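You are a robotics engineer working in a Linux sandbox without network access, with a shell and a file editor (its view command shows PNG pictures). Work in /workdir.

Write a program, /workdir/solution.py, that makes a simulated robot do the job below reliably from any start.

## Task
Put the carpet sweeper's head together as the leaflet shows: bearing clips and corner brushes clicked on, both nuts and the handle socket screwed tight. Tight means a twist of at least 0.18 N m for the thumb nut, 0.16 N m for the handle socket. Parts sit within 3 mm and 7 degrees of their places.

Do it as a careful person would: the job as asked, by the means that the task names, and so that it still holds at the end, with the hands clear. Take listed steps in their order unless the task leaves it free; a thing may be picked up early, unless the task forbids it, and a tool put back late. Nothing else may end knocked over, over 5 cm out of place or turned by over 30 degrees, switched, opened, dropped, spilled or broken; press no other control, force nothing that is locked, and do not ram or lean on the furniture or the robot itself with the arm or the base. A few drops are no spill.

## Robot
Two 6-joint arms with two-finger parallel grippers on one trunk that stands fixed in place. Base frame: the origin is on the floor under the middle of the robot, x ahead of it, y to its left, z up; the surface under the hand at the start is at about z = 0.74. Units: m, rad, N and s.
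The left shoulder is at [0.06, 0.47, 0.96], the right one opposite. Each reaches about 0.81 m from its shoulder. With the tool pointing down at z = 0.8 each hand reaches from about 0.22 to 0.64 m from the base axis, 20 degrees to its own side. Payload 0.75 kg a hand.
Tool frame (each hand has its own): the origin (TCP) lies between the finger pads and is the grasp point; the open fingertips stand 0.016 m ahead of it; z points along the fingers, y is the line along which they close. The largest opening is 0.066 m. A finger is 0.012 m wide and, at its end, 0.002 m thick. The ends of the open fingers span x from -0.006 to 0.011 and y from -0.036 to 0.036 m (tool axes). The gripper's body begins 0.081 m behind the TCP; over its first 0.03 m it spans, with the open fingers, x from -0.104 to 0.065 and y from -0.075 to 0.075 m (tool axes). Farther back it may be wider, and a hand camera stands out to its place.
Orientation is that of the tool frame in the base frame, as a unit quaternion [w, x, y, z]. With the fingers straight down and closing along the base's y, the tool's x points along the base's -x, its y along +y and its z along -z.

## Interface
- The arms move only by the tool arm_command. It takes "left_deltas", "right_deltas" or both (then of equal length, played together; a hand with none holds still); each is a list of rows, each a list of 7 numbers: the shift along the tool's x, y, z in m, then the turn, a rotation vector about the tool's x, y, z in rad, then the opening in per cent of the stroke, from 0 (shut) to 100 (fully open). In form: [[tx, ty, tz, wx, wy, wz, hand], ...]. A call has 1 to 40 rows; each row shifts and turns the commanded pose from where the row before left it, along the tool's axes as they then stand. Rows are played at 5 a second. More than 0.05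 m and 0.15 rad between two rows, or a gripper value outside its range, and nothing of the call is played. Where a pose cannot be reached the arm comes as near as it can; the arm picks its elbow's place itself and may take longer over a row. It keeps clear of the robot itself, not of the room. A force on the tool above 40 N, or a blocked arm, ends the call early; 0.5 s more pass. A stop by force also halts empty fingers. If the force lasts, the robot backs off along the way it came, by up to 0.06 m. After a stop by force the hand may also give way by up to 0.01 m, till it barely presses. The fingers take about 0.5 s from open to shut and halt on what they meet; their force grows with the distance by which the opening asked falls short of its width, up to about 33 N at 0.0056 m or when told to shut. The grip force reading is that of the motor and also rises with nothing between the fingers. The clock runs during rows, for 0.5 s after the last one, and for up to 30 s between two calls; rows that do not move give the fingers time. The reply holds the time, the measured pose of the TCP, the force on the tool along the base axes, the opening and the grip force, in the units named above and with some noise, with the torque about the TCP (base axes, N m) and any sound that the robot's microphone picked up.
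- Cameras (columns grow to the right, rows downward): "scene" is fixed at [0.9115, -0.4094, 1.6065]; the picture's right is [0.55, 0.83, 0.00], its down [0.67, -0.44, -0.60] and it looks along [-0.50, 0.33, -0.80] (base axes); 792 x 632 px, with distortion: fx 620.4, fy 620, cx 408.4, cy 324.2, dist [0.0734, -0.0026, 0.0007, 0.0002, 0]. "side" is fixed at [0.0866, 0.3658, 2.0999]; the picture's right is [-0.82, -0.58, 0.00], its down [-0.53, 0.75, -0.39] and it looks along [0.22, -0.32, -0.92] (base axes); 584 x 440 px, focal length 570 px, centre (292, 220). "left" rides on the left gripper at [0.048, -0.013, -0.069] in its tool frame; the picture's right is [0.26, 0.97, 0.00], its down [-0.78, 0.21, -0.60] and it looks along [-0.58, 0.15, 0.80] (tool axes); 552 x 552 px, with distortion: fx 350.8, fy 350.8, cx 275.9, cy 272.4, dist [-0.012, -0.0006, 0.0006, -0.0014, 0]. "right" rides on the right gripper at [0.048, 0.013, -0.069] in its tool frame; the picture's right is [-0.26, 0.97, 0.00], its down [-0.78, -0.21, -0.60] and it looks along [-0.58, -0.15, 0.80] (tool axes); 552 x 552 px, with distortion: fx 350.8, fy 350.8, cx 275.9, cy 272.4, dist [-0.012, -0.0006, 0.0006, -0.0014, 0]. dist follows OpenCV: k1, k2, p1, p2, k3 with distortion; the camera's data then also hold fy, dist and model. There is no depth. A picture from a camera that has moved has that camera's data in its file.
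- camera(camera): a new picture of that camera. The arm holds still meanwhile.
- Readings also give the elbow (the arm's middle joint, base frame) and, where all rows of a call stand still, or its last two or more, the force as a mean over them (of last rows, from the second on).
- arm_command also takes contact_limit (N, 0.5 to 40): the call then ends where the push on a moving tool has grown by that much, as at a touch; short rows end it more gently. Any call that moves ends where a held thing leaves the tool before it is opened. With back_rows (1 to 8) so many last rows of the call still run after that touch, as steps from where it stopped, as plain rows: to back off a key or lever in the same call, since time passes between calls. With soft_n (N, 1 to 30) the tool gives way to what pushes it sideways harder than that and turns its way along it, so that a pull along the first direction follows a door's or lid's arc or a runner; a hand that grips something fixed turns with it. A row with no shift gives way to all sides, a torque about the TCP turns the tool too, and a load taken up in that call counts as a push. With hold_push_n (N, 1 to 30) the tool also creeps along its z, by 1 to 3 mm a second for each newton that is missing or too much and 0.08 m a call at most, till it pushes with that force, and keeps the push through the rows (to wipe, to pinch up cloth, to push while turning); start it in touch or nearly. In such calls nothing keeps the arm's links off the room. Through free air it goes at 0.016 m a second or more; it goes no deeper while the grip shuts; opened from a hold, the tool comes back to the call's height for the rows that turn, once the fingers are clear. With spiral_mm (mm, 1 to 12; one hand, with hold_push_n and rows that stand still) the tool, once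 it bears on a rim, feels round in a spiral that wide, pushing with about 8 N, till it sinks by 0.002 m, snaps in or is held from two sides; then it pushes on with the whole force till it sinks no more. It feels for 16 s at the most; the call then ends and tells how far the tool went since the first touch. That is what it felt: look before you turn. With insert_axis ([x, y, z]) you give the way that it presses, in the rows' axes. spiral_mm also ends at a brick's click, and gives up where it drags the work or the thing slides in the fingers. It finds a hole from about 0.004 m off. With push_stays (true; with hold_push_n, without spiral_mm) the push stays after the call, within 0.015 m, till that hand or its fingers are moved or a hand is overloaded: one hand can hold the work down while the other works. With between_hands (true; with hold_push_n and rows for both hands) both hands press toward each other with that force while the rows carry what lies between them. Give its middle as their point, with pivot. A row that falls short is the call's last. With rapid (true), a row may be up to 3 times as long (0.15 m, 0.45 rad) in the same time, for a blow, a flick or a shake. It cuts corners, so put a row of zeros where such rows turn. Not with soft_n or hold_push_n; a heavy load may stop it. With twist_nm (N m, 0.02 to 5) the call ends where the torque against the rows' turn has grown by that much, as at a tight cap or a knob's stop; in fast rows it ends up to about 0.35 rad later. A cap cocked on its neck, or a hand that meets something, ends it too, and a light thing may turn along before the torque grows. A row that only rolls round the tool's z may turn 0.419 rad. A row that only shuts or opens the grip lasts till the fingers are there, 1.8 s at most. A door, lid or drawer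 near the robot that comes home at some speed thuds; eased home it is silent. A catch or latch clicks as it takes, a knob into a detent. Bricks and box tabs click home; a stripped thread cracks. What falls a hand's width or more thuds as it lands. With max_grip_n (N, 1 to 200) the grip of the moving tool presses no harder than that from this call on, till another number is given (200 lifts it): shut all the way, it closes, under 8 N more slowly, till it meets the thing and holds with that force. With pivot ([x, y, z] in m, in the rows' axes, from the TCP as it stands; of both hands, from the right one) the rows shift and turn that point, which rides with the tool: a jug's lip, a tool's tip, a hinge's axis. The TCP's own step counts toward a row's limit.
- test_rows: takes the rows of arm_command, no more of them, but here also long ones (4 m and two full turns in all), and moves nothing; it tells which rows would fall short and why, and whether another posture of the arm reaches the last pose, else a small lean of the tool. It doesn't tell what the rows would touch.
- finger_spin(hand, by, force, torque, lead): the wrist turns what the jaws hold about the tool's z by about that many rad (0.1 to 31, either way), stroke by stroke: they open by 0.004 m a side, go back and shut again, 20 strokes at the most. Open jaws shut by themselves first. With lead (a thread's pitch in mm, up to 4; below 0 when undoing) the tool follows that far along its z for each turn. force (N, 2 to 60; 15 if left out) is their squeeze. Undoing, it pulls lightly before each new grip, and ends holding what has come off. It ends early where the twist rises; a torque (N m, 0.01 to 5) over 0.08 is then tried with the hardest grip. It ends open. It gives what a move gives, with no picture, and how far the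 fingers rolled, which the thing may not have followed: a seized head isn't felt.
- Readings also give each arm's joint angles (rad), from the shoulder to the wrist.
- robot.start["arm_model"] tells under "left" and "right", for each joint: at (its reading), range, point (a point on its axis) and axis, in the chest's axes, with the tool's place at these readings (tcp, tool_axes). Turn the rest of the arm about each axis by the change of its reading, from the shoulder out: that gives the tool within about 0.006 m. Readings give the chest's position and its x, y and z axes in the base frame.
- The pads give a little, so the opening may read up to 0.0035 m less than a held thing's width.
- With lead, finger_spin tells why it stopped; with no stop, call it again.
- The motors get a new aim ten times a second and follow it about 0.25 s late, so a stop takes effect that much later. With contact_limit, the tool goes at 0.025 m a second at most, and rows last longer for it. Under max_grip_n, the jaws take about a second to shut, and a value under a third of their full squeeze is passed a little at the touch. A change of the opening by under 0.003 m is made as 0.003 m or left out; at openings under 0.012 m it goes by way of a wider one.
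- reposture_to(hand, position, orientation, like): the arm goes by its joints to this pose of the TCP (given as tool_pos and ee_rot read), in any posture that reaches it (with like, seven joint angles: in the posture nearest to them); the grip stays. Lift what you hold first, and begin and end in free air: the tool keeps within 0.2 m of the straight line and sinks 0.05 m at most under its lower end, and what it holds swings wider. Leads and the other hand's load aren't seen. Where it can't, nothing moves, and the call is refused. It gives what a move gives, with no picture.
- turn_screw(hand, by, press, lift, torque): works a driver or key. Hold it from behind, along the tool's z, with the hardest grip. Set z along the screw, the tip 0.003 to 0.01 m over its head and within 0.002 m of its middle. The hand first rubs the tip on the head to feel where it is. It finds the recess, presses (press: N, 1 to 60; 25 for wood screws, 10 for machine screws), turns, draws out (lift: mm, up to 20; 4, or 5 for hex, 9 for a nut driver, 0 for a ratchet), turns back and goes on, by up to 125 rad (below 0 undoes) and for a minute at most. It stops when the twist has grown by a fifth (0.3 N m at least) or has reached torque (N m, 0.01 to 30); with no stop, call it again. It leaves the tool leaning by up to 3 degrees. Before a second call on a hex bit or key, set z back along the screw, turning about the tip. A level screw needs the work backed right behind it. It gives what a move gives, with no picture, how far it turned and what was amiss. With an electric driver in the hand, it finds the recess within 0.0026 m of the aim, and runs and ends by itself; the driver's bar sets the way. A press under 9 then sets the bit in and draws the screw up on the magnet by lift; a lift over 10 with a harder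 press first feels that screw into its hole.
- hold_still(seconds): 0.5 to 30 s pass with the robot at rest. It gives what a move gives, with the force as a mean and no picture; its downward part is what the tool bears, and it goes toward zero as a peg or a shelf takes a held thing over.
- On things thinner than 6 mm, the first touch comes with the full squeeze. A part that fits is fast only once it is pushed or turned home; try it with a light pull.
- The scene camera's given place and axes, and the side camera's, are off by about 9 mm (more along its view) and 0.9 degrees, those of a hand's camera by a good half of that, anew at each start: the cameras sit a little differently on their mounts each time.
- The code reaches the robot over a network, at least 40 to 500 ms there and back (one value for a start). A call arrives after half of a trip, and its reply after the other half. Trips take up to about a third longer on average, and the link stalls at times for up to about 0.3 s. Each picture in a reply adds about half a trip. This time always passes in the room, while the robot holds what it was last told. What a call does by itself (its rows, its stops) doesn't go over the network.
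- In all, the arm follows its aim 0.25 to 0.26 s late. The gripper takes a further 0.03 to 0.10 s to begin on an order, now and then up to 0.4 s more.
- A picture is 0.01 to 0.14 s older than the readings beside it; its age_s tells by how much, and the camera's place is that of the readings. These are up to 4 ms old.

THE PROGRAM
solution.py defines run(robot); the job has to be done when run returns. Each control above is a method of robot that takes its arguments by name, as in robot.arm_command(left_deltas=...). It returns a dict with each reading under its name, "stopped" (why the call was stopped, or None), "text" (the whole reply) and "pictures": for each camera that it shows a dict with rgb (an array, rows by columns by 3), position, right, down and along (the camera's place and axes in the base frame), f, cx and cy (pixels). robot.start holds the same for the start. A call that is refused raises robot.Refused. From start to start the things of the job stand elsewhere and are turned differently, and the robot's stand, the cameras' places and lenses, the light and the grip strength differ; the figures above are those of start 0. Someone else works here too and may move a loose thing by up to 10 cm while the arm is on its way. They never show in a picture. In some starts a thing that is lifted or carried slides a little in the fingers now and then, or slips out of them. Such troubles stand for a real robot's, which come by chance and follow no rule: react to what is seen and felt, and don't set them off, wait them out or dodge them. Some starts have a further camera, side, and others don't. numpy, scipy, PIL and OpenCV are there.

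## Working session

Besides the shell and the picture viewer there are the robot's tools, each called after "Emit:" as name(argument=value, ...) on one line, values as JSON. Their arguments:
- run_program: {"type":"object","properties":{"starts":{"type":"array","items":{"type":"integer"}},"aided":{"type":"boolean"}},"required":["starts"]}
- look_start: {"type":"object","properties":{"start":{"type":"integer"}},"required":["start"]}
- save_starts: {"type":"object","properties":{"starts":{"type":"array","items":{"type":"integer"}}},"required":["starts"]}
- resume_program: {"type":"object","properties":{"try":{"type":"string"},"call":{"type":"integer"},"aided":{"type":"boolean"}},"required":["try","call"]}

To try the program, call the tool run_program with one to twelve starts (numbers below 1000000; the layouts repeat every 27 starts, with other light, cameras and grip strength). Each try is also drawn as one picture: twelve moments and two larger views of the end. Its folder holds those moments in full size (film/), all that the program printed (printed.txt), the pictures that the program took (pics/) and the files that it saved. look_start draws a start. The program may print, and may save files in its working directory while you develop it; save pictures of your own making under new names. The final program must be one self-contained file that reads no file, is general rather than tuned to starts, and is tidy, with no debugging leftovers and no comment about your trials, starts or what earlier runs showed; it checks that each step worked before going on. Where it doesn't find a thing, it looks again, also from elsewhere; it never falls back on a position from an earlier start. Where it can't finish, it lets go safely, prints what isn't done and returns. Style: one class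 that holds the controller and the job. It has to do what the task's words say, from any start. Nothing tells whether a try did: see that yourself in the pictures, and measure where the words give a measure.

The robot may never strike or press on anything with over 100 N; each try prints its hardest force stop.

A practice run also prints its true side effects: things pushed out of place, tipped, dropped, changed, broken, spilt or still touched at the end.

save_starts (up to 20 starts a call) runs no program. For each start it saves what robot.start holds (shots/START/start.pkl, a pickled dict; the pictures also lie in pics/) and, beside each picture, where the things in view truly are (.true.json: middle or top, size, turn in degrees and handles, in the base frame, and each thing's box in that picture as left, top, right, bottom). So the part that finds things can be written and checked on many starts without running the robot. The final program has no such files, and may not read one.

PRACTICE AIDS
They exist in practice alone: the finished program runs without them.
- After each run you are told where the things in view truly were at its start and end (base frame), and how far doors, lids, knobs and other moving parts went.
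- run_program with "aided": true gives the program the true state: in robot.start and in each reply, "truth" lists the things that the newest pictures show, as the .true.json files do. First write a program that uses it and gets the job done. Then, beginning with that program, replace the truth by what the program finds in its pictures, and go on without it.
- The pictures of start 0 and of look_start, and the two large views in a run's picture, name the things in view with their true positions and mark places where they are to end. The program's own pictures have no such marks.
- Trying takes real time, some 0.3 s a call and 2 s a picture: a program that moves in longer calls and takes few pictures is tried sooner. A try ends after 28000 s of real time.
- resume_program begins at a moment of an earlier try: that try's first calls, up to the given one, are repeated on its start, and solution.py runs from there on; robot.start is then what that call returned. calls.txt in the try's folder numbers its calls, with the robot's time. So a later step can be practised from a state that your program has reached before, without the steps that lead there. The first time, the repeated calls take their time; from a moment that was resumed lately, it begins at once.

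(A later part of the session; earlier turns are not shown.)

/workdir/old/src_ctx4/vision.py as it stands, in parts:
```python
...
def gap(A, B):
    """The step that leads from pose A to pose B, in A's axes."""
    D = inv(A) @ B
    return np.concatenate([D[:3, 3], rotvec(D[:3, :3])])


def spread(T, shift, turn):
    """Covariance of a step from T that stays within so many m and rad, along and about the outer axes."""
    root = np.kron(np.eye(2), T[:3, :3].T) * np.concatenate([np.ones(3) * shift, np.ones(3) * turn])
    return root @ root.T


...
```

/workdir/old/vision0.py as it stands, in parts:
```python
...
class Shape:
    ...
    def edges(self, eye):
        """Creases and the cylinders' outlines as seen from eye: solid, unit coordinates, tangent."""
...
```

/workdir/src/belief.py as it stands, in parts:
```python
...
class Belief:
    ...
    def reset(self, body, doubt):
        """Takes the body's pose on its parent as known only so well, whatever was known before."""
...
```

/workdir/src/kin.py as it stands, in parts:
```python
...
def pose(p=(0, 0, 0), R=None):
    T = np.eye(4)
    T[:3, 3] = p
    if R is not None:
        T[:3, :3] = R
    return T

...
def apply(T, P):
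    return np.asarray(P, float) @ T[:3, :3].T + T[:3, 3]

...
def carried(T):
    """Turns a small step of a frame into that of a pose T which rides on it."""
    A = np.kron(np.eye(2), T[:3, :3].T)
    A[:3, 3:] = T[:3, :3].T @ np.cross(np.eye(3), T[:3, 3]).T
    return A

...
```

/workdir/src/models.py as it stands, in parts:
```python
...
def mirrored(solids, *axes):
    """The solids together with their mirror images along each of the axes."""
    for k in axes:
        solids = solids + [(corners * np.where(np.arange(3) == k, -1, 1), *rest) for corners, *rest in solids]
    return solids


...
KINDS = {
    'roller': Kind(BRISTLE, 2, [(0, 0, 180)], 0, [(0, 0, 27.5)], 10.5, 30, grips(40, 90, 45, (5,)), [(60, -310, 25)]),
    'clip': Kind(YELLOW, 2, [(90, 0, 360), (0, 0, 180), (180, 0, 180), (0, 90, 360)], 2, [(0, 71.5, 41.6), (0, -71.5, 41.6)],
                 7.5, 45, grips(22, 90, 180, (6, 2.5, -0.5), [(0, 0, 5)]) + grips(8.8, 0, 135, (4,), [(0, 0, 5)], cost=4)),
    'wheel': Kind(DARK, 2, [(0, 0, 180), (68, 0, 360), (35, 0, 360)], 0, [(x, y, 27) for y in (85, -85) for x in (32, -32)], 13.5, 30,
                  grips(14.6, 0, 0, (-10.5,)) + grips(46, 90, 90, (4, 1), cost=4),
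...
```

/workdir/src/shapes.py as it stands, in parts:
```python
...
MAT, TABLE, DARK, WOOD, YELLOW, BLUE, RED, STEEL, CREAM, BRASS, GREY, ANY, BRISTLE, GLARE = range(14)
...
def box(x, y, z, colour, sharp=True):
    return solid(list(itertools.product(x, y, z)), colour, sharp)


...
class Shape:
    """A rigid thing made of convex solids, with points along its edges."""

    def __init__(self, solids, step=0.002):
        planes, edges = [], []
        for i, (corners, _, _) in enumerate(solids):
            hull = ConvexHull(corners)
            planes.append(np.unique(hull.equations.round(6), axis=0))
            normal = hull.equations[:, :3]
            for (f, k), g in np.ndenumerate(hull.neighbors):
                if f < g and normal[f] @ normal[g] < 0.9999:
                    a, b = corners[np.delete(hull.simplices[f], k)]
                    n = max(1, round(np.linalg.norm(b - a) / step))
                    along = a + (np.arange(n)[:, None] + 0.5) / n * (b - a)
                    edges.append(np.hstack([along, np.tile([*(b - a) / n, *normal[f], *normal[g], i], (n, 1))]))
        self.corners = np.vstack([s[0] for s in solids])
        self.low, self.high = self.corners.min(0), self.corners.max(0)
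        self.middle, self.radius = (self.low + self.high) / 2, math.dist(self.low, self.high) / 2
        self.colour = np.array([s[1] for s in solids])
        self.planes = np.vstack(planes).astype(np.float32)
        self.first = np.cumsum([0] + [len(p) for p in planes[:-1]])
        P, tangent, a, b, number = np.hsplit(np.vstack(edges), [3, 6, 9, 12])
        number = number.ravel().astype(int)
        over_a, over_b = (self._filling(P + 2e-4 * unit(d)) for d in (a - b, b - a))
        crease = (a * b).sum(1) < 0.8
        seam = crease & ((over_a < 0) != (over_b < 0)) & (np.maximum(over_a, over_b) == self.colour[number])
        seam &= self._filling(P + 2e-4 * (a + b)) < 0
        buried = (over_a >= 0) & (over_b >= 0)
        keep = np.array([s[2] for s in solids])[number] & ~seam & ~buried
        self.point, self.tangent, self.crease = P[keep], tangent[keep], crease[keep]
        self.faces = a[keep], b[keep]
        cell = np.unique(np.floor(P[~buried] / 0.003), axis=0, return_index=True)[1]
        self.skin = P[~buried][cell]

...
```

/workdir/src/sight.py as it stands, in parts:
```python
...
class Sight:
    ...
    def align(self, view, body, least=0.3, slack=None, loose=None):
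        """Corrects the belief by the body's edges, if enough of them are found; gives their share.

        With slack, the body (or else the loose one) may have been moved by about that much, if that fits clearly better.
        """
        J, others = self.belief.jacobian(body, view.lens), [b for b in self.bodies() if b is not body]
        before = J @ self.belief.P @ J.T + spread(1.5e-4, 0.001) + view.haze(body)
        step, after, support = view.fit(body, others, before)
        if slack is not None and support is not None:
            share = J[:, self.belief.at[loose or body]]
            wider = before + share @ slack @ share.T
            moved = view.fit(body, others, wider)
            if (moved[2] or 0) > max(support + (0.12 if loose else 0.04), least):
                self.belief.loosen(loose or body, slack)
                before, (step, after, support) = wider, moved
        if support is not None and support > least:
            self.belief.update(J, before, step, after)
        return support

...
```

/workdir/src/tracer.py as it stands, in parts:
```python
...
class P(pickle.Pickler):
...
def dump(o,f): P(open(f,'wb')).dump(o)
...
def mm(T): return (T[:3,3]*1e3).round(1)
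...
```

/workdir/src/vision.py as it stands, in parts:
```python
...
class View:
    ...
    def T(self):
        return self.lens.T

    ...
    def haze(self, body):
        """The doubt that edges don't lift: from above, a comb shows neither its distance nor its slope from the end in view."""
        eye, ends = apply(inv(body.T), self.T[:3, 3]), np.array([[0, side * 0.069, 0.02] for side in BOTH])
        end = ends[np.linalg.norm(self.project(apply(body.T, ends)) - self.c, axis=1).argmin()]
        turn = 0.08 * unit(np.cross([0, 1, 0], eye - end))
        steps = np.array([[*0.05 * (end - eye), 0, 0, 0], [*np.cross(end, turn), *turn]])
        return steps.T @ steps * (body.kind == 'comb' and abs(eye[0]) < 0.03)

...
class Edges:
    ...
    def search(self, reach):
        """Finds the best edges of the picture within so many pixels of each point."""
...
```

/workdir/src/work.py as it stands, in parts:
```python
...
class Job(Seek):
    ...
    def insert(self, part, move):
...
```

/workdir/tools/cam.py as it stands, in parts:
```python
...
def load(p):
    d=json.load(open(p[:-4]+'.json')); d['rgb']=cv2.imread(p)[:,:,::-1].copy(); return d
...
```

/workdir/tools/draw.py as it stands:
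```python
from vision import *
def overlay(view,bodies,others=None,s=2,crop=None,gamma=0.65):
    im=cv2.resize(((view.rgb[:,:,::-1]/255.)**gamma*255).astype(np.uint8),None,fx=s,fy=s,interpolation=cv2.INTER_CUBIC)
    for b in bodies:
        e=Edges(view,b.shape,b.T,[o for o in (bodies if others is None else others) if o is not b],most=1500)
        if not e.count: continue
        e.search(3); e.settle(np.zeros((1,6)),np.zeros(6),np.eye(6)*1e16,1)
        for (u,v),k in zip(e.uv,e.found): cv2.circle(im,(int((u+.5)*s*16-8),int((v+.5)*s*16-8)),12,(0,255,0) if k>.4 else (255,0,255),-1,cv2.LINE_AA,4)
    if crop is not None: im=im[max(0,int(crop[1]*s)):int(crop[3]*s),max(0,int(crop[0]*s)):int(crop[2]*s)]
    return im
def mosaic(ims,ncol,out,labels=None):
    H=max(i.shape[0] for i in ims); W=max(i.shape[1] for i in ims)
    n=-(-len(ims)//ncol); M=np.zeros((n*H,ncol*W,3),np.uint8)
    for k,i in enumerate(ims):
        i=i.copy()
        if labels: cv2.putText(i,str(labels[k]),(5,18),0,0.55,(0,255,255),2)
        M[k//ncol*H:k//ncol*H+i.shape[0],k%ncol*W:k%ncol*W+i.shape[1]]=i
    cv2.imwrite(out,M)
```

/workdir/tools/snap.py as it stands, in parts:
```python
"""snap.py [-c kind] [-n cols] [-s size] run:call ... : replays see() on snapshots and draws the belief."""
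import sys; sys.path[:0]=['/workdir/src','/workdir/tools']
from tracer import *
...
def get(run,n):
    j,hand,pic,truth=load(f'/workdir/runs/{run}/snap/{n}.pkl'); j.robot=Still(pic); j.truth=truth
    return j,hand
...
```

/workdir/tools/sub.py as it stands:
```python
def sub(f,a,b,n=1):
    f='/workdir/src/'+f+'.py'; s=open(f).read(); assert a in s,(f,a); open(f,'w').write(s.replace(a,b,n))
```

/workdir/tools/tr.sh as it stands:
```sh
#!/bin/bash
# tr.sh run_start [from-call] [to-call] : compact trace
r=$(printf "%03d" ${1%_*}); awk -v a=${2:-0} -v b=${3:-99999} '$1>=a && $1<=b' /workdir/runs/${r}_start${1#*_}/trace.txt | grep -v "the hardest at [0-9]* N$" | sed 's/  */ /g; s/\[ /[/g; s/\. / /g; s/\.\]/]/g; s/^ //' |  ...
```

View /workdir/v/a.png

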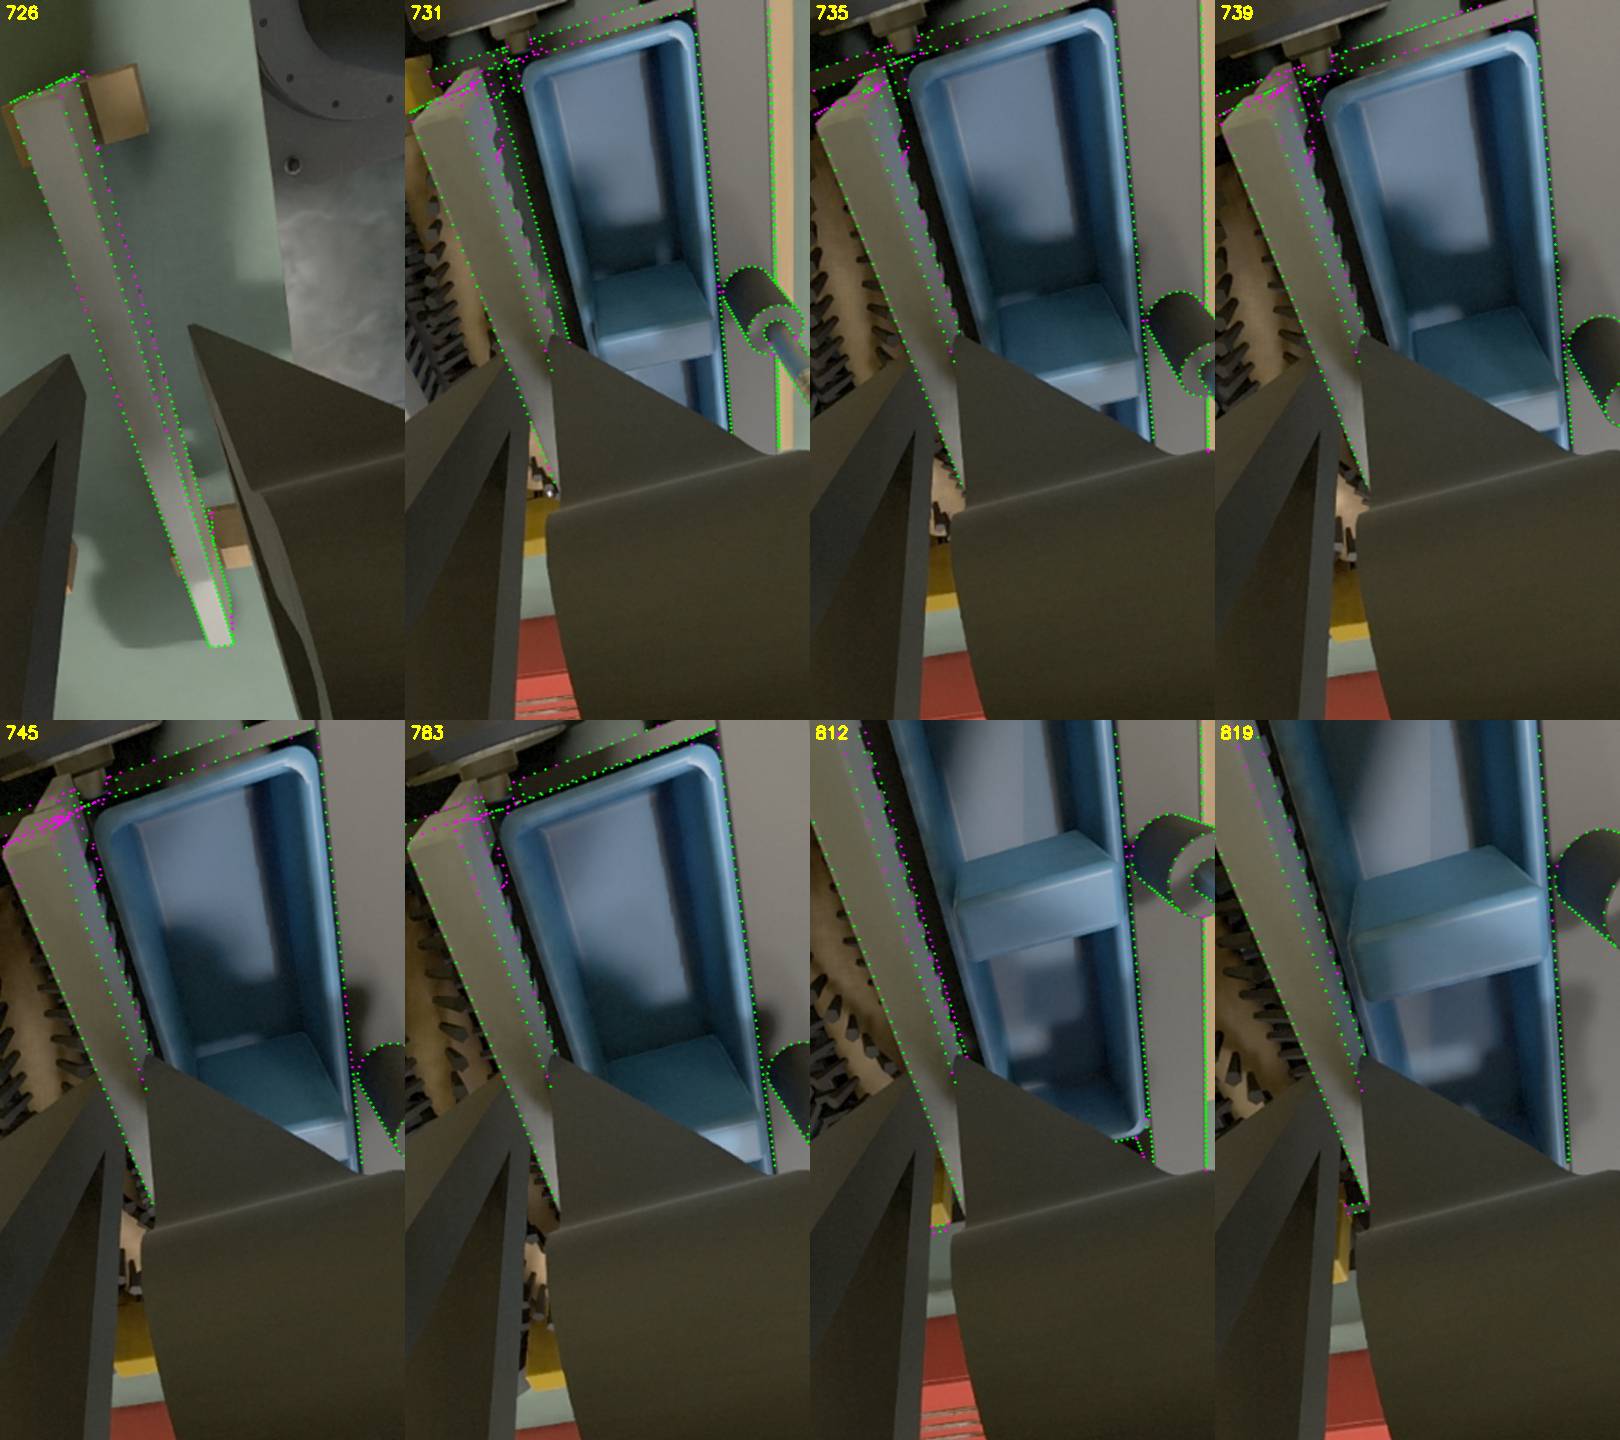

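```bash
cd /workdir; cat > /tmp/e.py <<'E'
import sys; sys.path.insert(0,'/workdir/tools')
from sub import sub
import re
s=open('/workdir/src/vision.py').read()
s=re.sub(r'    def haze\(self, body\):.*?\n\n(    def fit)',r'\1',s,flags=re.S); open('/workdir/src/vision.py','w').write(s)
sub('sight',' + view.haze(body)','')
sub('shapes','''    """A rigid thing made of convex solids, with points along its edges."""

    def __init__(self, solids, step=0.002):''','''    """A rigid thing made of convex solids, with points along its edges; of each edge about so many (most) are looked for."""

    def __init__(self, solids, step=0.002, most=1000):''')
sub('shapes','''                    edges.append(np.hstack([along, np.tile([*(b - a) / n, *normal[f], *normal[g], i], (n, 1))]))
''','''                    sought = np.arange(n) % (1 + n // most) == n // most // 2
                    edges.append(np.column_stack([along, np.tile([*(b - a) / n, *normal[f], *normal[g], i], (n, 1)), sought]))
''')
sub('shapes','''        P, tangent, a, b, number = np.hsplit(np.vstack(edges), [3, 6, 9, 12])
''','''        P, tangent, a, b, number, sought = np.hsplit(np.vstack(edges), [3, 6, 9, 12, 13])
''')
sub('shapes','''[number] & ~seam & ~buried''','''[number] & ~seam & ~buried & (sought.ravel() > 0)''')
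E
python /tmp/e.py; cat > /tmp/combx.py <<'E'
import sys,glob,pickle; sys.path[:0]=['/workdir/src','/workdir/tools']
from snap import *
import models,re
def solids(): return [box((-3.5, 3.5), (-69, 69), (5, 20), GREY), box((-1.5, 1.5), (-57, 57), (-14, 5), ANY, False)]+ mirrored([box((-1.5, 1.5), (57, 69), (-20, 5), GREY)], 1)
CONF=[eval(a) for a in sys.argv[2:]]; shard=int(sys.argv[1])
SH={c[0]:Shape(solids(),c[3] if len(c)>3 else 0.002,most=c[0]) for c in CONF}
rows=[]
for d in sorted(glob.glob('/workdir/runs/04[01]_*'))[shard::2]:
    run=os.path.basename(d); L=open(d+'/trace.txt').read().split('\n'); seqs=[]; cur=None
    for l in L:
        if re.search(r' pick comb@\[-?(14|20)\d\. +1[56]\d',l) or re.search(r'pick comb@\[ *-(14|20)',l): cur=[]; seqs.append(cur)
        elif 'release' in l or 'TROUBLE' in l: cur=None
        elif cur is not None and ' see ' in l and len(cur)<9: cur.append(int(l.split()[0]))
    for seq in seqs:
        state={}; out={c:[] for c in CONF}
        for n in seq:
            j0,h=get(run,n); tr=[x for x in j0.truth if 'comb' in x['name']]; ro=[x for x in j0.truth if 'roller' in x['name']]
            for c in CONF:
                j,h=get(run,n); p=j.load(h) or j.focus; k=j.belief.at[p]; held=p.parent is not None
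                p.shape=SH[c[0]]; j.parts=[q for q in j.parts if q is p or q.kind!='comb' or True]
                if c not in state:
                    p.local=min((T@t for T in KINDS['comb'].cradles for t in KINDS['comb'].turns),key=lambda T:np.linalg.norm(gap(T,p.T))); j.belief.reset(p,spread([5e-4,5e-4,3e-4],[.003,.02,.003])); first=p.T; old=p.T
                else:
                    loc,P_,was,sup,oldT=state[c]; p.support=sup
                    if held and not was:
                        p.local=p.local@inv(oldT)@loc   # same change as the run's
                        R=rot(np.cross(p.local[:3,0]*np.sign(p.local[1,0]),[0,1,0])); pt=apply(p.local,[0,0,.015]); p.local=pose(R=R)@p.local; p.local[:3,3]+=pt-apply(p.local,[0,0,.015]); p.local[1,3]=0
                        pin=pose([.003,0,.012]); M=inv(pin)@p.local
                        j.belief.reset(p,carried(M)@spread([c[1],2e-4,c[1]],[.008,c[2],.012])@carried(M).T)
                    else: p.local=loc; j.belief.reset(p,P_)
                if c==CONF[0]: j0.see(h); p0=j0.load(h) or j0.focus
                j.see(h); state[c]=p.local,j.belief.P[k,k].copy(),held,p.support,p0.T
                if held and ro:
                    t=min(tr,key=lambda x:math.dist(x['centre'][:2],ro[0]['centre'][:2])+abs(x['centre'][2]-.748-p.T[2,3])); a=math.radians((ro[0]['yaw']+90)%180-90)
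                    rol=next(q for q in j.parts if q.kind=='roller')
                    tc=rz(-a)@(np.array(t['centre'])-ro[0]['centre'])+(inv(j.frame.T)@rol.T)[:3,3]; tc[2]=t['centre'][2]-.748
                    M=inv(j.frame.T)@p.T; e=(M[:3,3]-tc)*1e3; sl=abs(math.degrees(math.asin(M[2,1]))); ts=math.degrees(math.asin(np.clip((np.ptp(t['foot_top_z'])-.04)/.138,0,1)))
                    out[c].append((*e,sl,ts,p.support or 0,t.get('tilt',0)))
        rows.append((run,seq[0],out))
pickle.dump(rows,open(f'/tmp/combx{shard}.pkl','wb'))
E
cat > /tmp/combs.py <<'E'
import pickle,numpy as np
np.set_printoptions(precision=1,suppress=True,linewidth=200)
rows=sum((pickle.load(open(f'/tmp/combx{s}.pkl','rb')) for s in (0,1)),[])
for c in rows[0][2]:
    A=np.array([o[c][min(2,len(o[c])-1)] for _,_,o in rows if o[c]]); B=np.array([r for _,_,o in rows for r in o[c]])
    for nm,X in (('hover',A),('all',B)):
        d=X[:,3]-X[:,4]
        print(c,nm,len(X),'y rms %.2f max %.1f z mean %.1f rms %.2f max %.1f slope rms %.2f max %.1f sup %.2f min %.2f'%(np.sqrt((X[:,1]**2).mean()),np.abs(X[:,1]).max(),X[:,2].mean(),np.sqrt((X[:,2]**2).mean()),np.abs(X[:,2]).max(),np.sqrt((d**2).mean()),np.abs(d).max(),X[:,5].mean(),X[:,5].min()))
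import sys
if len(sys.argv)>1:
  for run,n,o in rows:
    print(run[1:3],run[9:],n,*[' | %4.1f %4.1f s%3.1f'%tuple(v[min(2,len(v)-1)][1:4]) for v in o.values() if v],'true %.1f'%list(o.values())[0][min(2,len(list(o.values())[0])-1)][4] if list(o.values())[0] else '')
E
C="(1000,.0015,.05) (20,.001,.04) (10,.001,.04) (11,.0006,.03,.001)"; time (for s in 0 1; do OMP_NUM_THREADS=1 python /tmp/combx.py $s $C & done; wait); python /tmp/combs.py v
```

```text
(1000, 0.0015, 0.05) hover 44 y rms 3.37 max 13.6 z mean 1.9 rms 2.46 max 6.5 slope rms 1.89 max 4.2 sup 0.74 min 0.61
(1000, 0.0015, 0.05) all 206 y rms 3.27 max 13.6 z mean 2.0 rms 2.63 max 7.8 slope rms 1.95 max 7.3 sup 0.74 min 0.59
(20, 0.001, 0.04) hover 44 y rms 1.28 max 3.5 z mean 1.0 rms 1.65 max 5.2 slope rms 1.87 max 5.3 sup 0.70 min 0.00
(20, 0.001, 0.04) all 206 y rms 1.43 max 6.0 z mean 1.1 rms 1.79 max 5.6 slope rms 2.06 max 13.7 sup 0.70 min 0.00
(10, 0.001, 0.04) hover 44 y rms 1.23 max 3.3 z mean 0.8 rms 1.41 max 3.5 slope rms 1.51 max 4.7 sup 0.65 min 0.00
(10, 0.001, 0.04) all 206 y rms 1.38 max 4.8 z mean 0.7 rms 1.55 max 4.9 slope rms 1.91 max 13.9 sup 0.66 min 0.00
(11, 0.0006, 0.03, 0.001) hover 44 y rms 1.41 max 3.6 z mean 0.7 rms 1.49 max 4.0 slope rms 1.63 max 4.8 sup 0.67 min 0.00
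(11, 0.0006, 0.03, 0.001) all 206 y rms 1.44 max 4.7 z mean 0.7 rms 1.65 max 5.4 slope rms 1.77 max 8.4 sup 0.67 min 0.00
40 204 523  | -0.3  1.8 s0.1  |  0.3  1.2 s0.1  |  0.3  0.9 s0.2  |  0.4  0.7 s0.4 true 1.7
40 204 547  | -0.2  1.6 s1.7  | -0.2  0.9 s1.8  | -0.4  0.5 s1.0  | -0.2  0.5 s1.6 true 0.8
40 206 540  |  2.3  0.9 s0.1  |  1.2  0.9 s0.4  |  1.5  0.8 s0.6  |  2.0  0.3 s0.5 true 2.1
40 206 568  |  0.9  1.3 s0.1  | -0.7  0.9 s0.6  | -0.3  0.8 s0.7  | -0.5  0.6 s0.8 true 2.1
40 208 495  |  0.4  1.1 s0.0  |  0.4  0.7 s0.0  |  0.5 -0.6 s1.9  |  0.4 -0.5 s1.9 true 2.5
40 208 519  |  1.7  1.1 s0.2  |  0.8  0.4 s0.4  |  1.5 -1.0 s2.3  |  1.3 -1.0 s2.5 true 2.9
40 210 488  | -7.1  6.3 s6.0  | -2.0  3.1 s5.5  | -1.2  1.7 s5.7  | -1.0  3.3 s5.2 true 8.8
40 210 531 
40 210 537 
40 210 547  | -5.0  2.8 s0.3  |  0.8  1.8 s0.9  |  1.1  1.3 s0.7  |  1.9  1.6 s1.5 true 1.7
40 210 606 
40 210 624  | -1.3  3.8 s2.4  | -0.4  0.9 s0.2  | -0.4  0.5 s0.3  | -0.2 -0.0 s0.7 true 1.2
40 210 648  | -3.0  4.9 s0.5  | -0.5  1.4 s1.6  | -1.5 -0.6 s4.3  | -1.4  1.4 s2.2 true 2.9
40 210 725  | -9.3  1.8 s4.1  | -2.3  2.2 s2.2  |  1.3  0.9 s4.9  |  0.4  1.9 s4.6 true 7.5
40 210 764 
41 205 516  | -0.2  4.7 s3.8  | -0.5  5.2 s4.0  |  0.2  2.2 s1.6  |  0.4  0.8 s0.2 true 0.0
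41 205 541  | -1.8  3.1 s4.6  |  1.8 -3.5 s3.1  |  0.3  2.7 s2.5  |  1.8 -4.0 s3.7 true 0.4
41 212 587  | -1.6  2.8 s2.5  | -0.4  2.5 s1.7  | -0.5  2.7 s1.6  | -0.4  2.6 s1.5 true 3.7
41 212 618  | -2.4  1.8 s2.1  | -1.3  0.9 s2.2  | -1.4  0.5 s1.7  | -2.3 -0.1 s0.2 true 1.2
41 214 840  | -1.0  1.6 s1.8  | -0.3  1.5 s2.1  | -0.5  0.2 s0.2  | -1.4  1.4 s2.0 true 0.4
41 214 869  | -1.1  0.9 s0.4  | -1.1  0.8 s0.1  | -1.1  0.9 s0.1  | -1.0  0.7 s0.4 true 1.7
41 216 488  | -1.6  1.2 s1.8  | -0.9  1.0 s0.1  | -0.9  0.7 s0.2  | -0.9  0.5 s0.4 true 0.4
41 216 513  |  0.7  1.2 s1.4  |  0.7  1.3 s1.6  |  0.8  1.2 s1.5  |  1.1  1.0 s1.5 true 3.3
41 218 466  | -0.9  0.5 s1.1  | -1.1  0.2 s1.2  | -1.0  0.0 s0.9  | -1.0 -0.3 s1.0 true 0.0
41 218 493  | -1.0 -0.3 s0.1  | -1.0 -0.3 s0.4  | -0.9 -0.3 s0.7  | -0.9 -0.3 s0.8 true 1.2
40 205 503  |  1.4  3.4 s1.6  | -0.2  2.2 s1.1  | -0.2  2.4 s0.9  | -0.1  1.2 s2.1 true 3.3
40 205 608  | -1.7  4.1 s0.9  |  0.2  1.8 s1.9  | -1.2  3.5 s1.2  | -1.0  2.9 s1.7 true 4.2
40 205 711  | -1.7  2.6 s0.8  | -0.7  1.6 s1.0  | -0.5  1.1 s1.5  | -0.5  1.0 s1.6 true 2.1
40 205 779  | -2.6  2.2 s0.1  | -2.1  1.7 s0.1  | -1.9  1.0 s0.7  | -2.3  1.6 s0.5 true 0.8
40 205 836  | -8.4  2.4 s0.7  | -2.1  3.2 s1.9  | -1.9  3.0 s2.0  | -2.1  2.9 s2.2 true 3.3
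40 205 913 
40 207 509  | -0.5  1.7 s0.8  |  0.1  0.2 s2.2  |  0.3  0.5 s1.4  |  0.6  0.2 s1.4 true 2.1
40 207 534  | -0.7  1.6 s0.8  |  0.5 -0.0 s1.3  |  0.1  0.3 s1.4  |  0.2 -0.0 s1.7 true 2.5
40 209 608  | -1.1  1.0 s0.0  | -0.5  0.5 s0.0  | -0.5  0.2 s0.3  | -0.5  0.1 s0.2 true 0.4
40 209 632  | -0.8  0.0 s0.1  | -0.8 -0.1 s0.8  | -0.6 -0.1 s0.3  | -0.5 -0.3 s0.2 true 0.0
40 211 489  | -0.7  1.2 s0.3  | -0.9  0.8 s0.0  | -1.5  1.3 s0.9  | -0.8  0.5 s0.3 true 1.7
40 211 513  | -0.8  1.2 s0.4  | -0.8  0.4 s0.4  | -0.8  0.3 s0.3  | -0.6  0.5 s0.3 true 0.4
41 210 510  | -13.6  6.5 s2.9  | -2.6  1.1 s1.9  | -2.8  1.0 s1.6  | -2.8  0.8 s1.3 true 2.1
41 210 537  | -1.3  1.1 s1.5  | -1.6 -1.1 s1.0  | -0.7 -3.1 s2.5  | -1.1 -2.4 s2.0 true 0.8
41 210 579  |  0.0  1.4 s1.8  |  0.4  0.7 s1.4  |  0.8 -1.0 s0.2  |  0.7 -0.8 s0.0 true 0.4
41 213 438  | -3.9  1.8 s4.0  | -2.1  1.9 s4.4  | -2.3  1.7 s5.0  | -2.5  2.1 s4.7 true 4.2
41 213 475  | -1.1  1.5 s0.8  | -0.9  1.0 s0.4  | -0.9  0.9 s0.3  | -0.9  0.5 s0.1 true 0.0
41 215 493  |  0.7  1.7 s1.6  |  0.3  1.4 s0.9  |  0.3  1.3 s0.9  |  0.3  0.8 s0.3 true 0.4
41 215 518  | -1.1  1.3 s1.3  |  0.2  0.1 s1.2  |  0.1  0.3 s1.2  |  0.7  0.6 s2.1 true 0.4
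41 217 626  | -2.2  1.7 s0.9  | -2.7  2.1 s0.3  | -2.8  2.2 s0.3  | -2.8  2.2 s0.2 true 5.0
41 217 659  | -0.3 -0.3 s0.3  | -0.3 -0.6 s0.4  | -0.3 -0.6 s0.4  | -0.3 -0.7 s0.5 true 0.4
41 219 695  |  0.1  1.1 s0.5  | -0.3  1.1 s0.1  | -0.3  1.2 s0.2  | -0.3  1.1 s0.0 true 2.9
41 219 722  | -1.3  0.6 s4.3  | -1.2 -0.2 s4.4  | -1.2 -0.0 s4.3  | -2.6  2.5 s0.7 true 4.2
41 219 799  | -0.3  0.1 s3.8  | -3.5  0.7 s3.9  | -3.3  0.1 s3.7  | -3.6  0.8 s4.1 true 2.5
real	3m43.578s
user	7m6.176s
sys	0m0.790s
```

```bash
cd /workdir; cat > /tmp/t8.py <<'E'
import sys,glob,pickle,re; sys.path[:0]=['/workdir/src','/workdir/tools']
from snap import *
for d in sorted(glob.glob('/workdir/runs/04[01]_*')):
    run=os.path.basename(d); L=open(d+'/trace.txt').read().split('\n'); st=0
    for l in L:
        if 'pick comb' in l: st=1; where=l.split('pick')[1][:28]
        elif st==1 and 'shift' in l: miss=l.split('miss')[1][:40]
        elif st==1 and 'grip r' in l: st=2
        elif st==2 and ' see ' in l and 'in hand' in l:
            st=0; n=int(l.split()[0]); j,h=get(run,n); p=j.load(h)
            t=max((x for x in j.truth if 'comb' in x['name']),key=lambda x:x['centre'][2])
            ts=math.degrees(math.asin(np.clip((np.ptp(t['foot_top_z'])-.04)/.138,0,1)))
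            print(run[1:3],run[9:],n,where,'local',mm(p.local),'slope %.1f tilt'%ts,t.get('tilt'),'lens',mm(j.lens[h].local)[1],miss)
E
python /tmp/t8.py | sed 's/  */ /g' | sort -k1,1 -s
```

```text
40 204 532 comb@[-145. 160. 22.]t0 local [26.5 0. 26.2] slope 0.0 tilt 1 lens 11.6 [-0.3 -0.4 0.2] F [0. 2. 2.] w21.7 
40 204 556 comb@[-205. 160. 23.]t0 local [-18.5 -0. 26.5] slope 0.4 tilt 0 lens 11.6 [-0.5 0.1 0.6] F [-0. 1. 3.] w22.9 
40 205 512 comb@[-146. 160. 23.]t3 local [25.1 -0. 25.7] slope 0.0 tilt 1 lens 4.0 [-0.1 0.1 0.5] F [2. 1. 3.] w21.8 
40 205 543 comb@[26. -2. 40.]t2 r>[26. local [ 3.6 -0. 25.5] slope 2.5 tilt 3 lens 4.0 [0.5 0.9 1.3] F [2. 1. 5.] w13.0 
40 205 619 comb@[-145. 161. 24.]t2 local [ 4. 0. 26.8] slope 3.3 tilt 3 lens 3.9 [ 0.2 -0.2 -0.5] F [ -7. -10. 1.] w22
40 205 653 comb@[26. 1. 40.]t1 r>[26. local [ 3.5 -0. 26.5] slope 2.1 tilt 3 lens 3.9 [-0.1 0.1 -0.4] F [2. 1. 3.] w13.0 
40 205 720 comb@[-145. 158. 25.]t1 local [ 3.6 -0. 26.7] slope 0.8 tilt 1 lens 3.9 [ 0.1 -0.1 0. ] F [1. 2. 3.] w22.9 
40 205 788 comb@[-142. 160. 27.]t1 local [ 3.5 0. 26.1] slope 0.4 tilt 2 lens 3.9 [-0.1 0.3 0. ] F [2. 2. 3.] w22.9 
40 205 847 comb@[-145. 156. 25.]t0 local [ 3.3 -0. 30.8] slope 1.2 tilt 1 lens 3.9 [0.4 0.5 2.4] F [ 7. 11. -4.] w22.9 
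40 206 551 comb@[-144. 160. 22.]t0 local [26.1 0. 27. ] slope 0.4 tilt 1 lens 13.9 [-0.8 -0.2 -0.2] F [ -7. -10. 3.] w21
40 206 577 comb@[-204. 160. 22.]t2 local [26.6 0. 26.7] slope 1.2 tilt 1 lens 13.9 [ 0. -0.1 -0.1] F [ -5. -12. 2.] w23
40 207 518 comb@[-146. 160. 23.]t1 local [25.8 -0. 26.5] slope 2.1 tilt 2 lens 10.6 [-0.4 -0.4 -0.5] F [ -6. -13. 1.] w21
40 207 545 comb@[-206. 160. 23.]t1 local [25.9 -0. 27.3] slope 2.5 tilt 2 lens 10.6 [-0.2 0.1 -0.3] F [ 4. 9. -3.] w23.1 
40 208 506 comb@[-146. 160. 23.]t2 local [26.1 0. 26.8] slope 1.7 tilt 2 lens 15.7 [-0.9 0.1 -0.6] F [ -7. -12. 1.] w21
40 208 528 comb@[-206. 160. 24.]t3 local [25.4 0. 27.2] slope 2.1 tilt 2 lens 15.7 [-0.7 -0.2 -0.4] F [ -6. -11. 0.] w23
40 209 617 comb@[-145. 160. 23.]t0 local [25.1 -0. 27.1] slope 0.4 tilt 0 lens 11.2 [-0.5 -0. 1. ] F [0. 3. 4.] w21.9 
40 209 643 comb@[-205. 160. 22.]t0 local [-0.4 0. 25.8] slope 0.4 tilt 0 lens 11.2 [-0. -0.5 -1.9] F [-1. 1. -5.] w23.0 
40 210 499 comb@[-145. 160. 23.]t0 local [ 4.9 -0. 26.1] slope 0.8 tilt 1 lens 6.1 [-0.8 -0. -0.6] F [ -7. -14. -0.] w21
40 210 558 comb@[-145. 157. 22.]t8 local [ 8.8 -0. 29.4] slope 1.7 tilt 2 lens 6.1 [0.5 2.3 2.8] F [ 7. 14. -2.] w23.0 
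40 210 635 comb@[-144. 157. 23.]t5 local [ 6.1 0. 28.5] slope 0.8 tilt 1 lens 6.0 [ 0.5 -1. -0.9] F [ -5. -10. 2.] w23
40 210 659 comb@[-205. 160. 22.]t0 local [-15.3 -0. 32. ] slope 1.2 tilt 2 lens 6.0 [0.6 0. 0.9] F [ 1. 3. -4.] w23.0 
40 210 736 comb@[-144. 169. 27.]t0 local [28.1 0. 25. ] slope 0.4 tilt 2 lens 6.0 [-0.8 -1.4 -1.4] F [ -7. -12. 1.] w23
40 211 500 comb@[-145. 160. 23.]t1 local [26.1 0. 25.3] slope 0.0 tilt 1 lens 13.1 [-0.8 -0.8 -1.8] F [ -6. -11. 2.] w21
40 211 522 comb@[-205. 160. 23.]t1 local [-18.1 -0. 26.7] slope 0.8 tilt 1 lens 13.1 [-0.5 0.4 0.3] F [1. 3. 3.] w23.0 
41 205 525 comb@[-145. 160. 23.]t0 local [25.9 0. 26.6] slope 0.0 tilt 1 lens 3.9 [0.3 0.7 0.6] F [2. 2. 4.] w21.8 
41 205 552 comb@[-205. 160. 22.]t0 local [26.3 -0. 28.9] slope 0.0 tilt 0 lens 3.9 [-0.5 -0.8 -1.4] F [ 1. 1. -5.] w22.6 
41 210 521 comb@[-145. 160. 22.]t0 local [25.9 -0. 26.3] slope 1.2 tilt 2 lens 6.1 [-0.2 0.1 -1.4] F [ -7. -12. 2.] w21
41 210 548 comb@[-205. 160. 23.]t0 local [-15.8 -0. 33.8] slope 0.4 tilt 2 lens 6.1 [0.6 1.3 3.4] F [ 1. -0. -4.] w23.0 
41 210 590 comb@[-141. 158. 25.]t2 local [25.4 -0. 25.5] slope 0.0 tilt 0 lens 6.1 [-0.7 -0.4 -2. ] F [ 5. 11. -4.] w23.0 
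41 212 598 comb@[-145. 160. 23.]t0 local [24.4 -0. 25.1] slope 4.2 tilt 4 lens 6.9 [-0.8 -0.9 -1.9] F [-3. -5. 1.] w21.8 
41 212 629 comb@[-205. 160. 22.]t1 local [26.6 -0. 27.7] slope 1.2 tilt 1 lens 6.9 [ 0.7 0.5 -0. ] F [ 6. 12. -4.] w22.8 
41 213 449 comb@[-145. 160. 23.]t1 local [27.9 0. 30.3] slope 2.1 tilt 2 lens 11.0 [0.7 1.7 3.9] F [ 6. 11. -3.] w21.8 
41 213 486 comb@[-205. 160. 22.]t0 local [25. 0. 26.1] slope 0.0 tilt 0 lens 10.9 [-0.5 -0.3 -1.1] F [ -6. -10. 1.] w23
41 214 851 comb@[-145. 160. 23.]t0 local [25.8 0. 25.8] slope 0.4 tilt 1 lens 15.2 [ 1.3 -1.1 -1. ] F [-5. -7. 2.] w21.8 
41 214 880 comb@[-205. 160. 23.]t0 local [25.4 0. 26.7] slope 1.2 tilt 1 lens 15.2 [ 0.2 -0.1 -0.1] F [ -5. -12. 1.] w22
41 215 502 comb@[-145. 160. 22.]t0 local [25. 0. 26.5] slope 0.4 tilt 1 lens 6.6 [ 0.4 -0. 0.6] F [3. 2. 3.] w21.8 
41 215 527 comb@[-205. 160. 22.]t0 local [24.7 -0. 25.8] slope 0.4 tilt 0 lens 6.6 [ 0.2 -0.1 -0.2] F [2. 2. 3.] w23.1 
41 216 497 comb@[-145. 160. 23.]t1 local [25.8 0. 26.6] slope 0.4 tilt 1 lens 12.8 [-0.1 -0. -1. ] F [ -8. -10. 1.] w21
41 216 522 comb@[-205. 160. 22.]t1 local [25.8 -0. 26.9] slope 3.7 tilt 4 lens 12.8 [0.4 0.4 0.3] F [1. 3. 4.] w23.7 
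41 217 637 comb@[-145. 160. 23.]t1 local [26.4 -0. 31.1] slope 3.3 tilt 3 lens 12.5 [1.6 0.2 2.3] F [ 6. 11. -3.] w21.8 
41 217 670 comb@[-205. 160. 23.]t1 local [-18.8 0. 26.6] slope 0.4 tilt 0 lens 12.5 [-0.7 0.3 0.3] F [-0. 0. 2.] w23.0 
41 218 477 comb@[-145. 160. 23.]t1 local [27.7 -0. 26.1] slope 0.0 tilt 0 lens 14.6 [-0.8 -0.4 -2.5] F [-4. -6. 1.] w21.8 
41 218 504 comb@[-205. 160. 22.]t0 local [25.9 -0. 27. ] slope 1.2 tilt 1 lens 14.6 [-1.5 -0.1 -0.8] F [ -5. -11. 0.] w23
41 219 706 comb@[-145. 160. 23.]t1 local [23.7 0. 26. ] slope 2.9 tilt 3 lens 17.6 [ 0.5 1.3 -2. ] F [ 4. 6. -4.] w21.8 
41 219 731 comb@[-205. 160. 23.]t1 local [-19. 0. 25.3] slope 4.2 tilt 4 lens 17.6 [-0. 0.1 0.4] F [1. 3. 4.] w23.3 
41 219 810 comb@[-142. 162. 30.]t1 local [25.2 0. 28.9] slope 2.1 tilt 2 lens 17.6 [-0.6 0.1 0.2] F [ 7. 13. -3.] w23.1 
41 219 842 comb@[-27. -1. 42.]t9 r>[ local [25.6 0. 27. ] slope 0.0 tilt 0 lens 17.6 [ 0.3 -0.2 0.7] F [3. 1. 4.] w23.1 
```

```bash
cd /workdir; W=150 tools/tr.sh 41_217 190 310 | awk '/install roller/{f=1} f' | head -64; echo; W=150 tools/tr.sh 41_217 258 330 | grep -v shift | head -40
```

```text
197 417 install roller [0 0 28]
197 417 plan roller@[60 -310 25]t0 r>[-0 -0 28]SEAT lean 0 0 goal tilt 0 cpu 0.0
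197 417 insert roller@[60 -310 25]t0 r>[-0 -0 28]SEAT
197 417 pick roller@[60 -310 25]t0 r>[-0 -0 28]SEAT
200 424 see r S0.70 b0.73 f0.71 roller s0.81 [59.5 -310.2 24.8] t0 wheel:0.43
201 427 shift r miss [0.7 0 -0.1] F [2 0 4] w55.8 
202 427 see r S0.70 b0.73 f0.69 roller s0.86 [59.6 -310.2 24.8] t0
203 429 shift r miss [-0.3 -0.1 -0.1] F [3 0 3] w55.8 
204 429 see r S0.73 b0.74 f0.73 roller s0.87 [59.6 -310.2 24.8] t0
205 432 grip r 0.0 -> 39.2
206 434 shift r miss [-0.2 -0.3 0.1] F [-1 0 -7] w39.2 
210 443 see r S0.72 b0.78 f0.70 roller s0.00 err [0.8 -1 38 ] [-0.3 -0.3 -0.2] in hand [3 -0 10.3]
211 446 shift r miss [0.2 0.2 -1.4] F [3 2 4] w39.2 [0.2 0.2 12.1] [0 -0 0]
212 446 see r S0.73 b0.00 f0.69 roller s0.00 err [0.1 -0.2 11.6] [-0 0.1 0.1] in hand [3 -0 10.3]
213 448 shift r miss [0.3 -0.9 -2 ] F [8 6 -4] w39.2 [0.3 -0.9 11.5] [-0.2 -0.1 0.2]
214 448 see r S0.63 b0.00 f0.62 roller s0.00 err [0.6 -0.7 12.1] [-0.1 -0.1 0.2] in hand [3 -0 10.3]
215 451 shift r miss [0.1 -0.8 -0.2] F [1 1 4] w39.2 [0.1 -0.8 5.9] [-0.3 0 0.1]
216 453 shift r miss [0.5 -0.1 5.3] F [1 -0 15] w39.2 [0.5 -0.1 5.2] [-0 -0.2 -0 ]
217 453 swivel roller 0.45 [127.3 -126.4 -1 ]
217 453 see r S0.68 b0.00 f0.62 roller s0.45 err [0.6 -0.6 4.9] [-1 -0.2 -0.4] in hand [3.4 -0 10.4]
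217 453 feel right roller@[0 -1 32]t1 [0 0 28] 0.0065 0.0020
219 462 shift r miss [-0 0.3 5.7] F [-10 -8 11] w39.2 [0 0.3 4.8] [0.3 -0.2 -0.1]
220 462 swivel roller 0.25 [127.3 -126.4 -1 ]
220 462 see r S0.71 b0.00 f0.62 roller s0.25 err [0.3 0.2 4.8] [0.2 -0.1 -0.2] in hand [3.4 -0 10.4]
220 462 feel right roller@[0 0 32]t0 [0 0 28] 0.0052 0.0030
222 472 shift r miss [0.6 1.1 5.4] F [-5 -4 12] w39.2 [0.6 1.2 4.4] [0.3 -0.1 -0.2]
223 472 swivel roller 0.11 [127.2 -126.4 -1 ]
223 472 see r S0.69 b0.00 f0.64 roller s0.11 err [0.7 1.2 4.6] [0.4 -0.1 -0.3] in hand [3.4 -0 10.4]
224 474 shift r miss [-0.2 0 0.4] F [0 -1 -6] w39.2 [-0.2 0 13.9] [0.2 0.1 -0.4]
225 474 swivel roller 0.07 [127.2 -126.4 -1 ]
225 474 see r S0.72 b0.00 f0.67 roller s0.07 err [-0.4 0 14 ] [0.1 0.1 -0.4] in hand [3.4 -0 10.4]
226 477 shift r miss [0.1 -0.3 -2.4] F [3 3 3] w39.2 [0.1 -0.4 5.6] [-0.1 0 -0.3]
227 479 shift r miss [0.5 0.1 5.2] F [-1 -2 14] w39.2 [0.5 0.1 4.8] [0 -0.1 -0.4]
228 479 swivel roller 0.27 [127.2 -126.4 -1 ]
228 479 see r S0.68 b0.00 f0.63 roller s0.27 err [0.6 -0 4.7] [0 -0.1 -0.4] in hand [3.4 -0 10.4]
228 479 feel right roller@[0 0 32]t0 [0 0 28] 0.0048 0.0020
230 488 shift r miss [0.2 1.2 5.8] F [-10 -8 12] w39.2 [0.2 1.3 4.8] [0.3 -0.4 -0.3]
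231 488 swivel roller 0.21 [127.2 -126.4 -1 ]
231 488 see r S0.69 b0.00 f0.63 roller s0.21 err [0.1 1.2 4.6] [0.3 -0.3 -0.3] in hand [3.4 -0 10.4]
231 488 feel right roller@[-0 1 32]t0 [0 0 28] 0.0051 0.0030
233 498 shift r miss [-0.4 1.5 5.2] F [-5 -4 14] w39.2 [-0.4 1.5 4.2] [0.2 -0.1 -0.2]
234 498 swivel roller 0.28 [127.2 -126.4 -1 ]
234 498 see r S0.72 b0.00 f0.62 roller s0.28 err [-0.2 1.6 4.3] [0.2 -0.1 -0.2] in hand [3.4 -0 10.4]
235 500 shift r miss [-0 0 -1.6] F [-1 -1 -6] w39.2 [-0 -0 11.9] [-0.1 0.1 -0.2]
236 500 swivel roller 0.07 [127.2 -126.4 -1 ]
236 500 see r S0.72 b0.00 f0.68 roller s0.07 err [-0.3 0.1 12.1] [-0.1 0.1 -0.2] in hand [3.4 -0 10.4]
237 502 shift r miss [0.7 1.1 2.4] F [6 6 -5] w39.2 [0.8 1.1 15.9] [0.3 -0.2 -0.1]
238 502 swivel roller 0.10 [127.2 -126.4 -1 ]
238 502 see r S0.72 b0.00 f0.63 roller s0.10 err [0.8 1.2 15.8] [0.2 -0.2 -0.2] in hand [3.4 -0 10.4]
239 505 shift r miss [-0.2 -1.3 -4.3] F [-0 -0 1] w39.2 [-0.2 -1.3 5.5] [-0.4 0.3 -0.3]
240 507 shift r miss [0.5 -0.4 4.7] F [-3 -3 17] w39.2 [0.5 -0.4 4.2] [-0.1 -0.1 -0.2]
241 507 swivel roller 0.38 [127.2 -126.4 -1 ]
241 507 see r S0.70 b0.00 f0.62 roller s0.38 err [0.5 -0.5 4.2] [-0.1 -0.1 -0.2] in hand [3.4 -0 10.4]
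241 507 feel right roller@[0 -0 32]t0 [0 0 28] 0.0044 0.0020
243 517 shift r miss [0.7 1.7 5.3] F [-8 -5 11] w39.2 [0.7 1.7 4.3] [0.3 -0.3 -0.3]
244 517 swivel roller 0.26 [127.2 -126.4 -1 ]
244 517 see r S0.70 b0.00 f0.65 roller s0.26 err [0.8 1.7 4.2] [0.3 -0.3 -0.3] in hand [3.4 -0 10.4]
244 517 feel right roller@[0 2 32]t1 [0 0 28] 0.0047 0.0030
246 526 shift r miss [0.3 1.7 4.9] F [-2 -2 13] w39.2 [0.3 1.8 3.9] [0.1 -0.3 -0.3]
247 526 swivel roller 0.33 [127.2 -126.4 -1 ]
247 526 see r S0.69 b0.00 f0.63 roller s0.33 err [0.4 1.7 3.9] [0.1 -0.3 -0.3] in hand [3.4 -0 10.4]
248 529 shift r miss [-0.2 0.3 0.1] F [1 1 -6] w39.2 [-0.2 0.3 13.6] [-0 -0.1 -0.4]
249 529 swivel roller 0.07 [127.2 -126.4 -1 ]
249 529 see r S0.73 b0.00 f0.68 roller s0.07 err [-0.2 0.5 13.9] [-0 -0.2 -0.3] in hand [3.4 -0 10.4]

258 552 swivel roller 0.38 [127.2 -126.4 -1 ]
258 552 see r S0.69 b0.00 f0.62 roller s0.38 err [0.5 2.1 3.5] [0.2 -0.2 -0.3] in hand [3.4 -0 10.4]
258 552 TROUBLE the roller does not go in
258 552 withdraw
262 559 swivel roller 0.21 [127.2 -126.4 -1 ]
262 559 see r S0.74 b0.74 f0.70 roller s0.21 err [1.3 2.5 38.9] [0.2 -0.3 -0.2] in hand [3.4 -0 10.4]
262 559 put_away right roller@[1 2 67]t0
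262 559 put roller@[1 2 67]t0 r>[60 -310 25]
265 565 swivel roller 0.07 [127.2 -126.4 -1 ]
265 565 see r S0.69 b0.73 f0.73 roller s0.07 [60.7 -309 58.3] t0 in hand [3.4 -0 10.4]
267 568 see r S0.71 b0.73 f0.72 roller s0.00 [60.3 -310.9 29.8] t0 in hand [3.4 -0 10.4] wheel:0.31
268 570 release roller@[60 -311 28]t0 r>[60 -310 25]
269 573 grip r 50.0 -> 50.2
271 575 see r S0.69 b0.73 f0.71 roller s0.85 [59.7 -312.5 28 ] t1
271 575 seek
271 575 install roller [0 0 28]
271 575 plan roller@[60 -312 28]t1 r>[-0 -0 28]SEAT lean 1 0 goal tilt 0 cpu 0.0
271 575 insert roller@[60 -312 28]t1 r>[-0 -0 28]SEAT
271 575 pick roller@[60 -312 28]t1 r>[-0 -0 28]SEAT
274 579 see r S0.72 b0.72 f0.70 roller s0.83 [59.6 -312.3 28.1] t1 wheel:0.41
276 582 see r S0.71 b0.73 f0.71 roller s0.87 [59.6 -312.2 28.2] t1
278 584 see r S0.74 b0.73 f0.76 roller s0.87 [59.6 -312.1 28.2] t1
279 587 grip r 0.0 -> 39.2
283 595 see r S0.73 b0.73 f0.69 roller s0.83 err [-0.2 -1.2 37.6] [-0.2 -0.1 0.1] in hand [3.6 -0 10.7]
285 598 swivel roller 0.69 [127.3 -127.2 -0 ]
285 598 see r S0.73 b0.00 f0.67 roller s0.69 err [0.3 -0.6 11.6] [-0.2 -0.1 0 ] in hand [3.7 -0 10.7]
287 600 see r S0.68 b0.00 f0.65 roller s0.73 err [-0.5 0.2 14.7] [0.2 -0 0.1] in hand [3.7 -0 10.7]
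290 604 see r S0.68 b0.00 f0.63 roller s0.87 err [-0.1 -1.5 3.1] [-1.3 0 0 ] in hand [4.2 0 10.8]
290 604 feel right roller@[-0 -2 31]t1 [0 0 28] 0.0052 0.0020
293 614 swivel roller 0.45 [126.8 -126.6 -1.3]
293 614 see r S0.71 b0.00 f0.62 roller s0.45 err [0.2 2.1 3 ] [0 -0.1 -0.3] in hand [3.6 -0 10.7]
294 614 swivel roller 0.43 [126.7 -126.5 -1.4]
294 614 see r S0.69 b0.00 f0.62 roller s0.43 err [0.3 2.5 3 ] [-0.1 -0.1 -0.3] in hand [3.3 -0 10.7]
294 614 release roller@[0 2 31]t0 r>[-0 -0 28]SEAT 
295 619 grip r 50.0 -> 50.2
297 621 see r S0.71 b0.67 f0.63 roller s0.82 err [-0.5 0.6 3.1] [-0.6 -0.1 -0.6]
300 627 see r S0.67 b0.73 f0.64 roller s0.50 err [0.5 5 -0.2] [0.4 -0.1 -0.2]
300 627 TROUBLE the roller does not sit right
300 627 withdraw
302 630 seek
```

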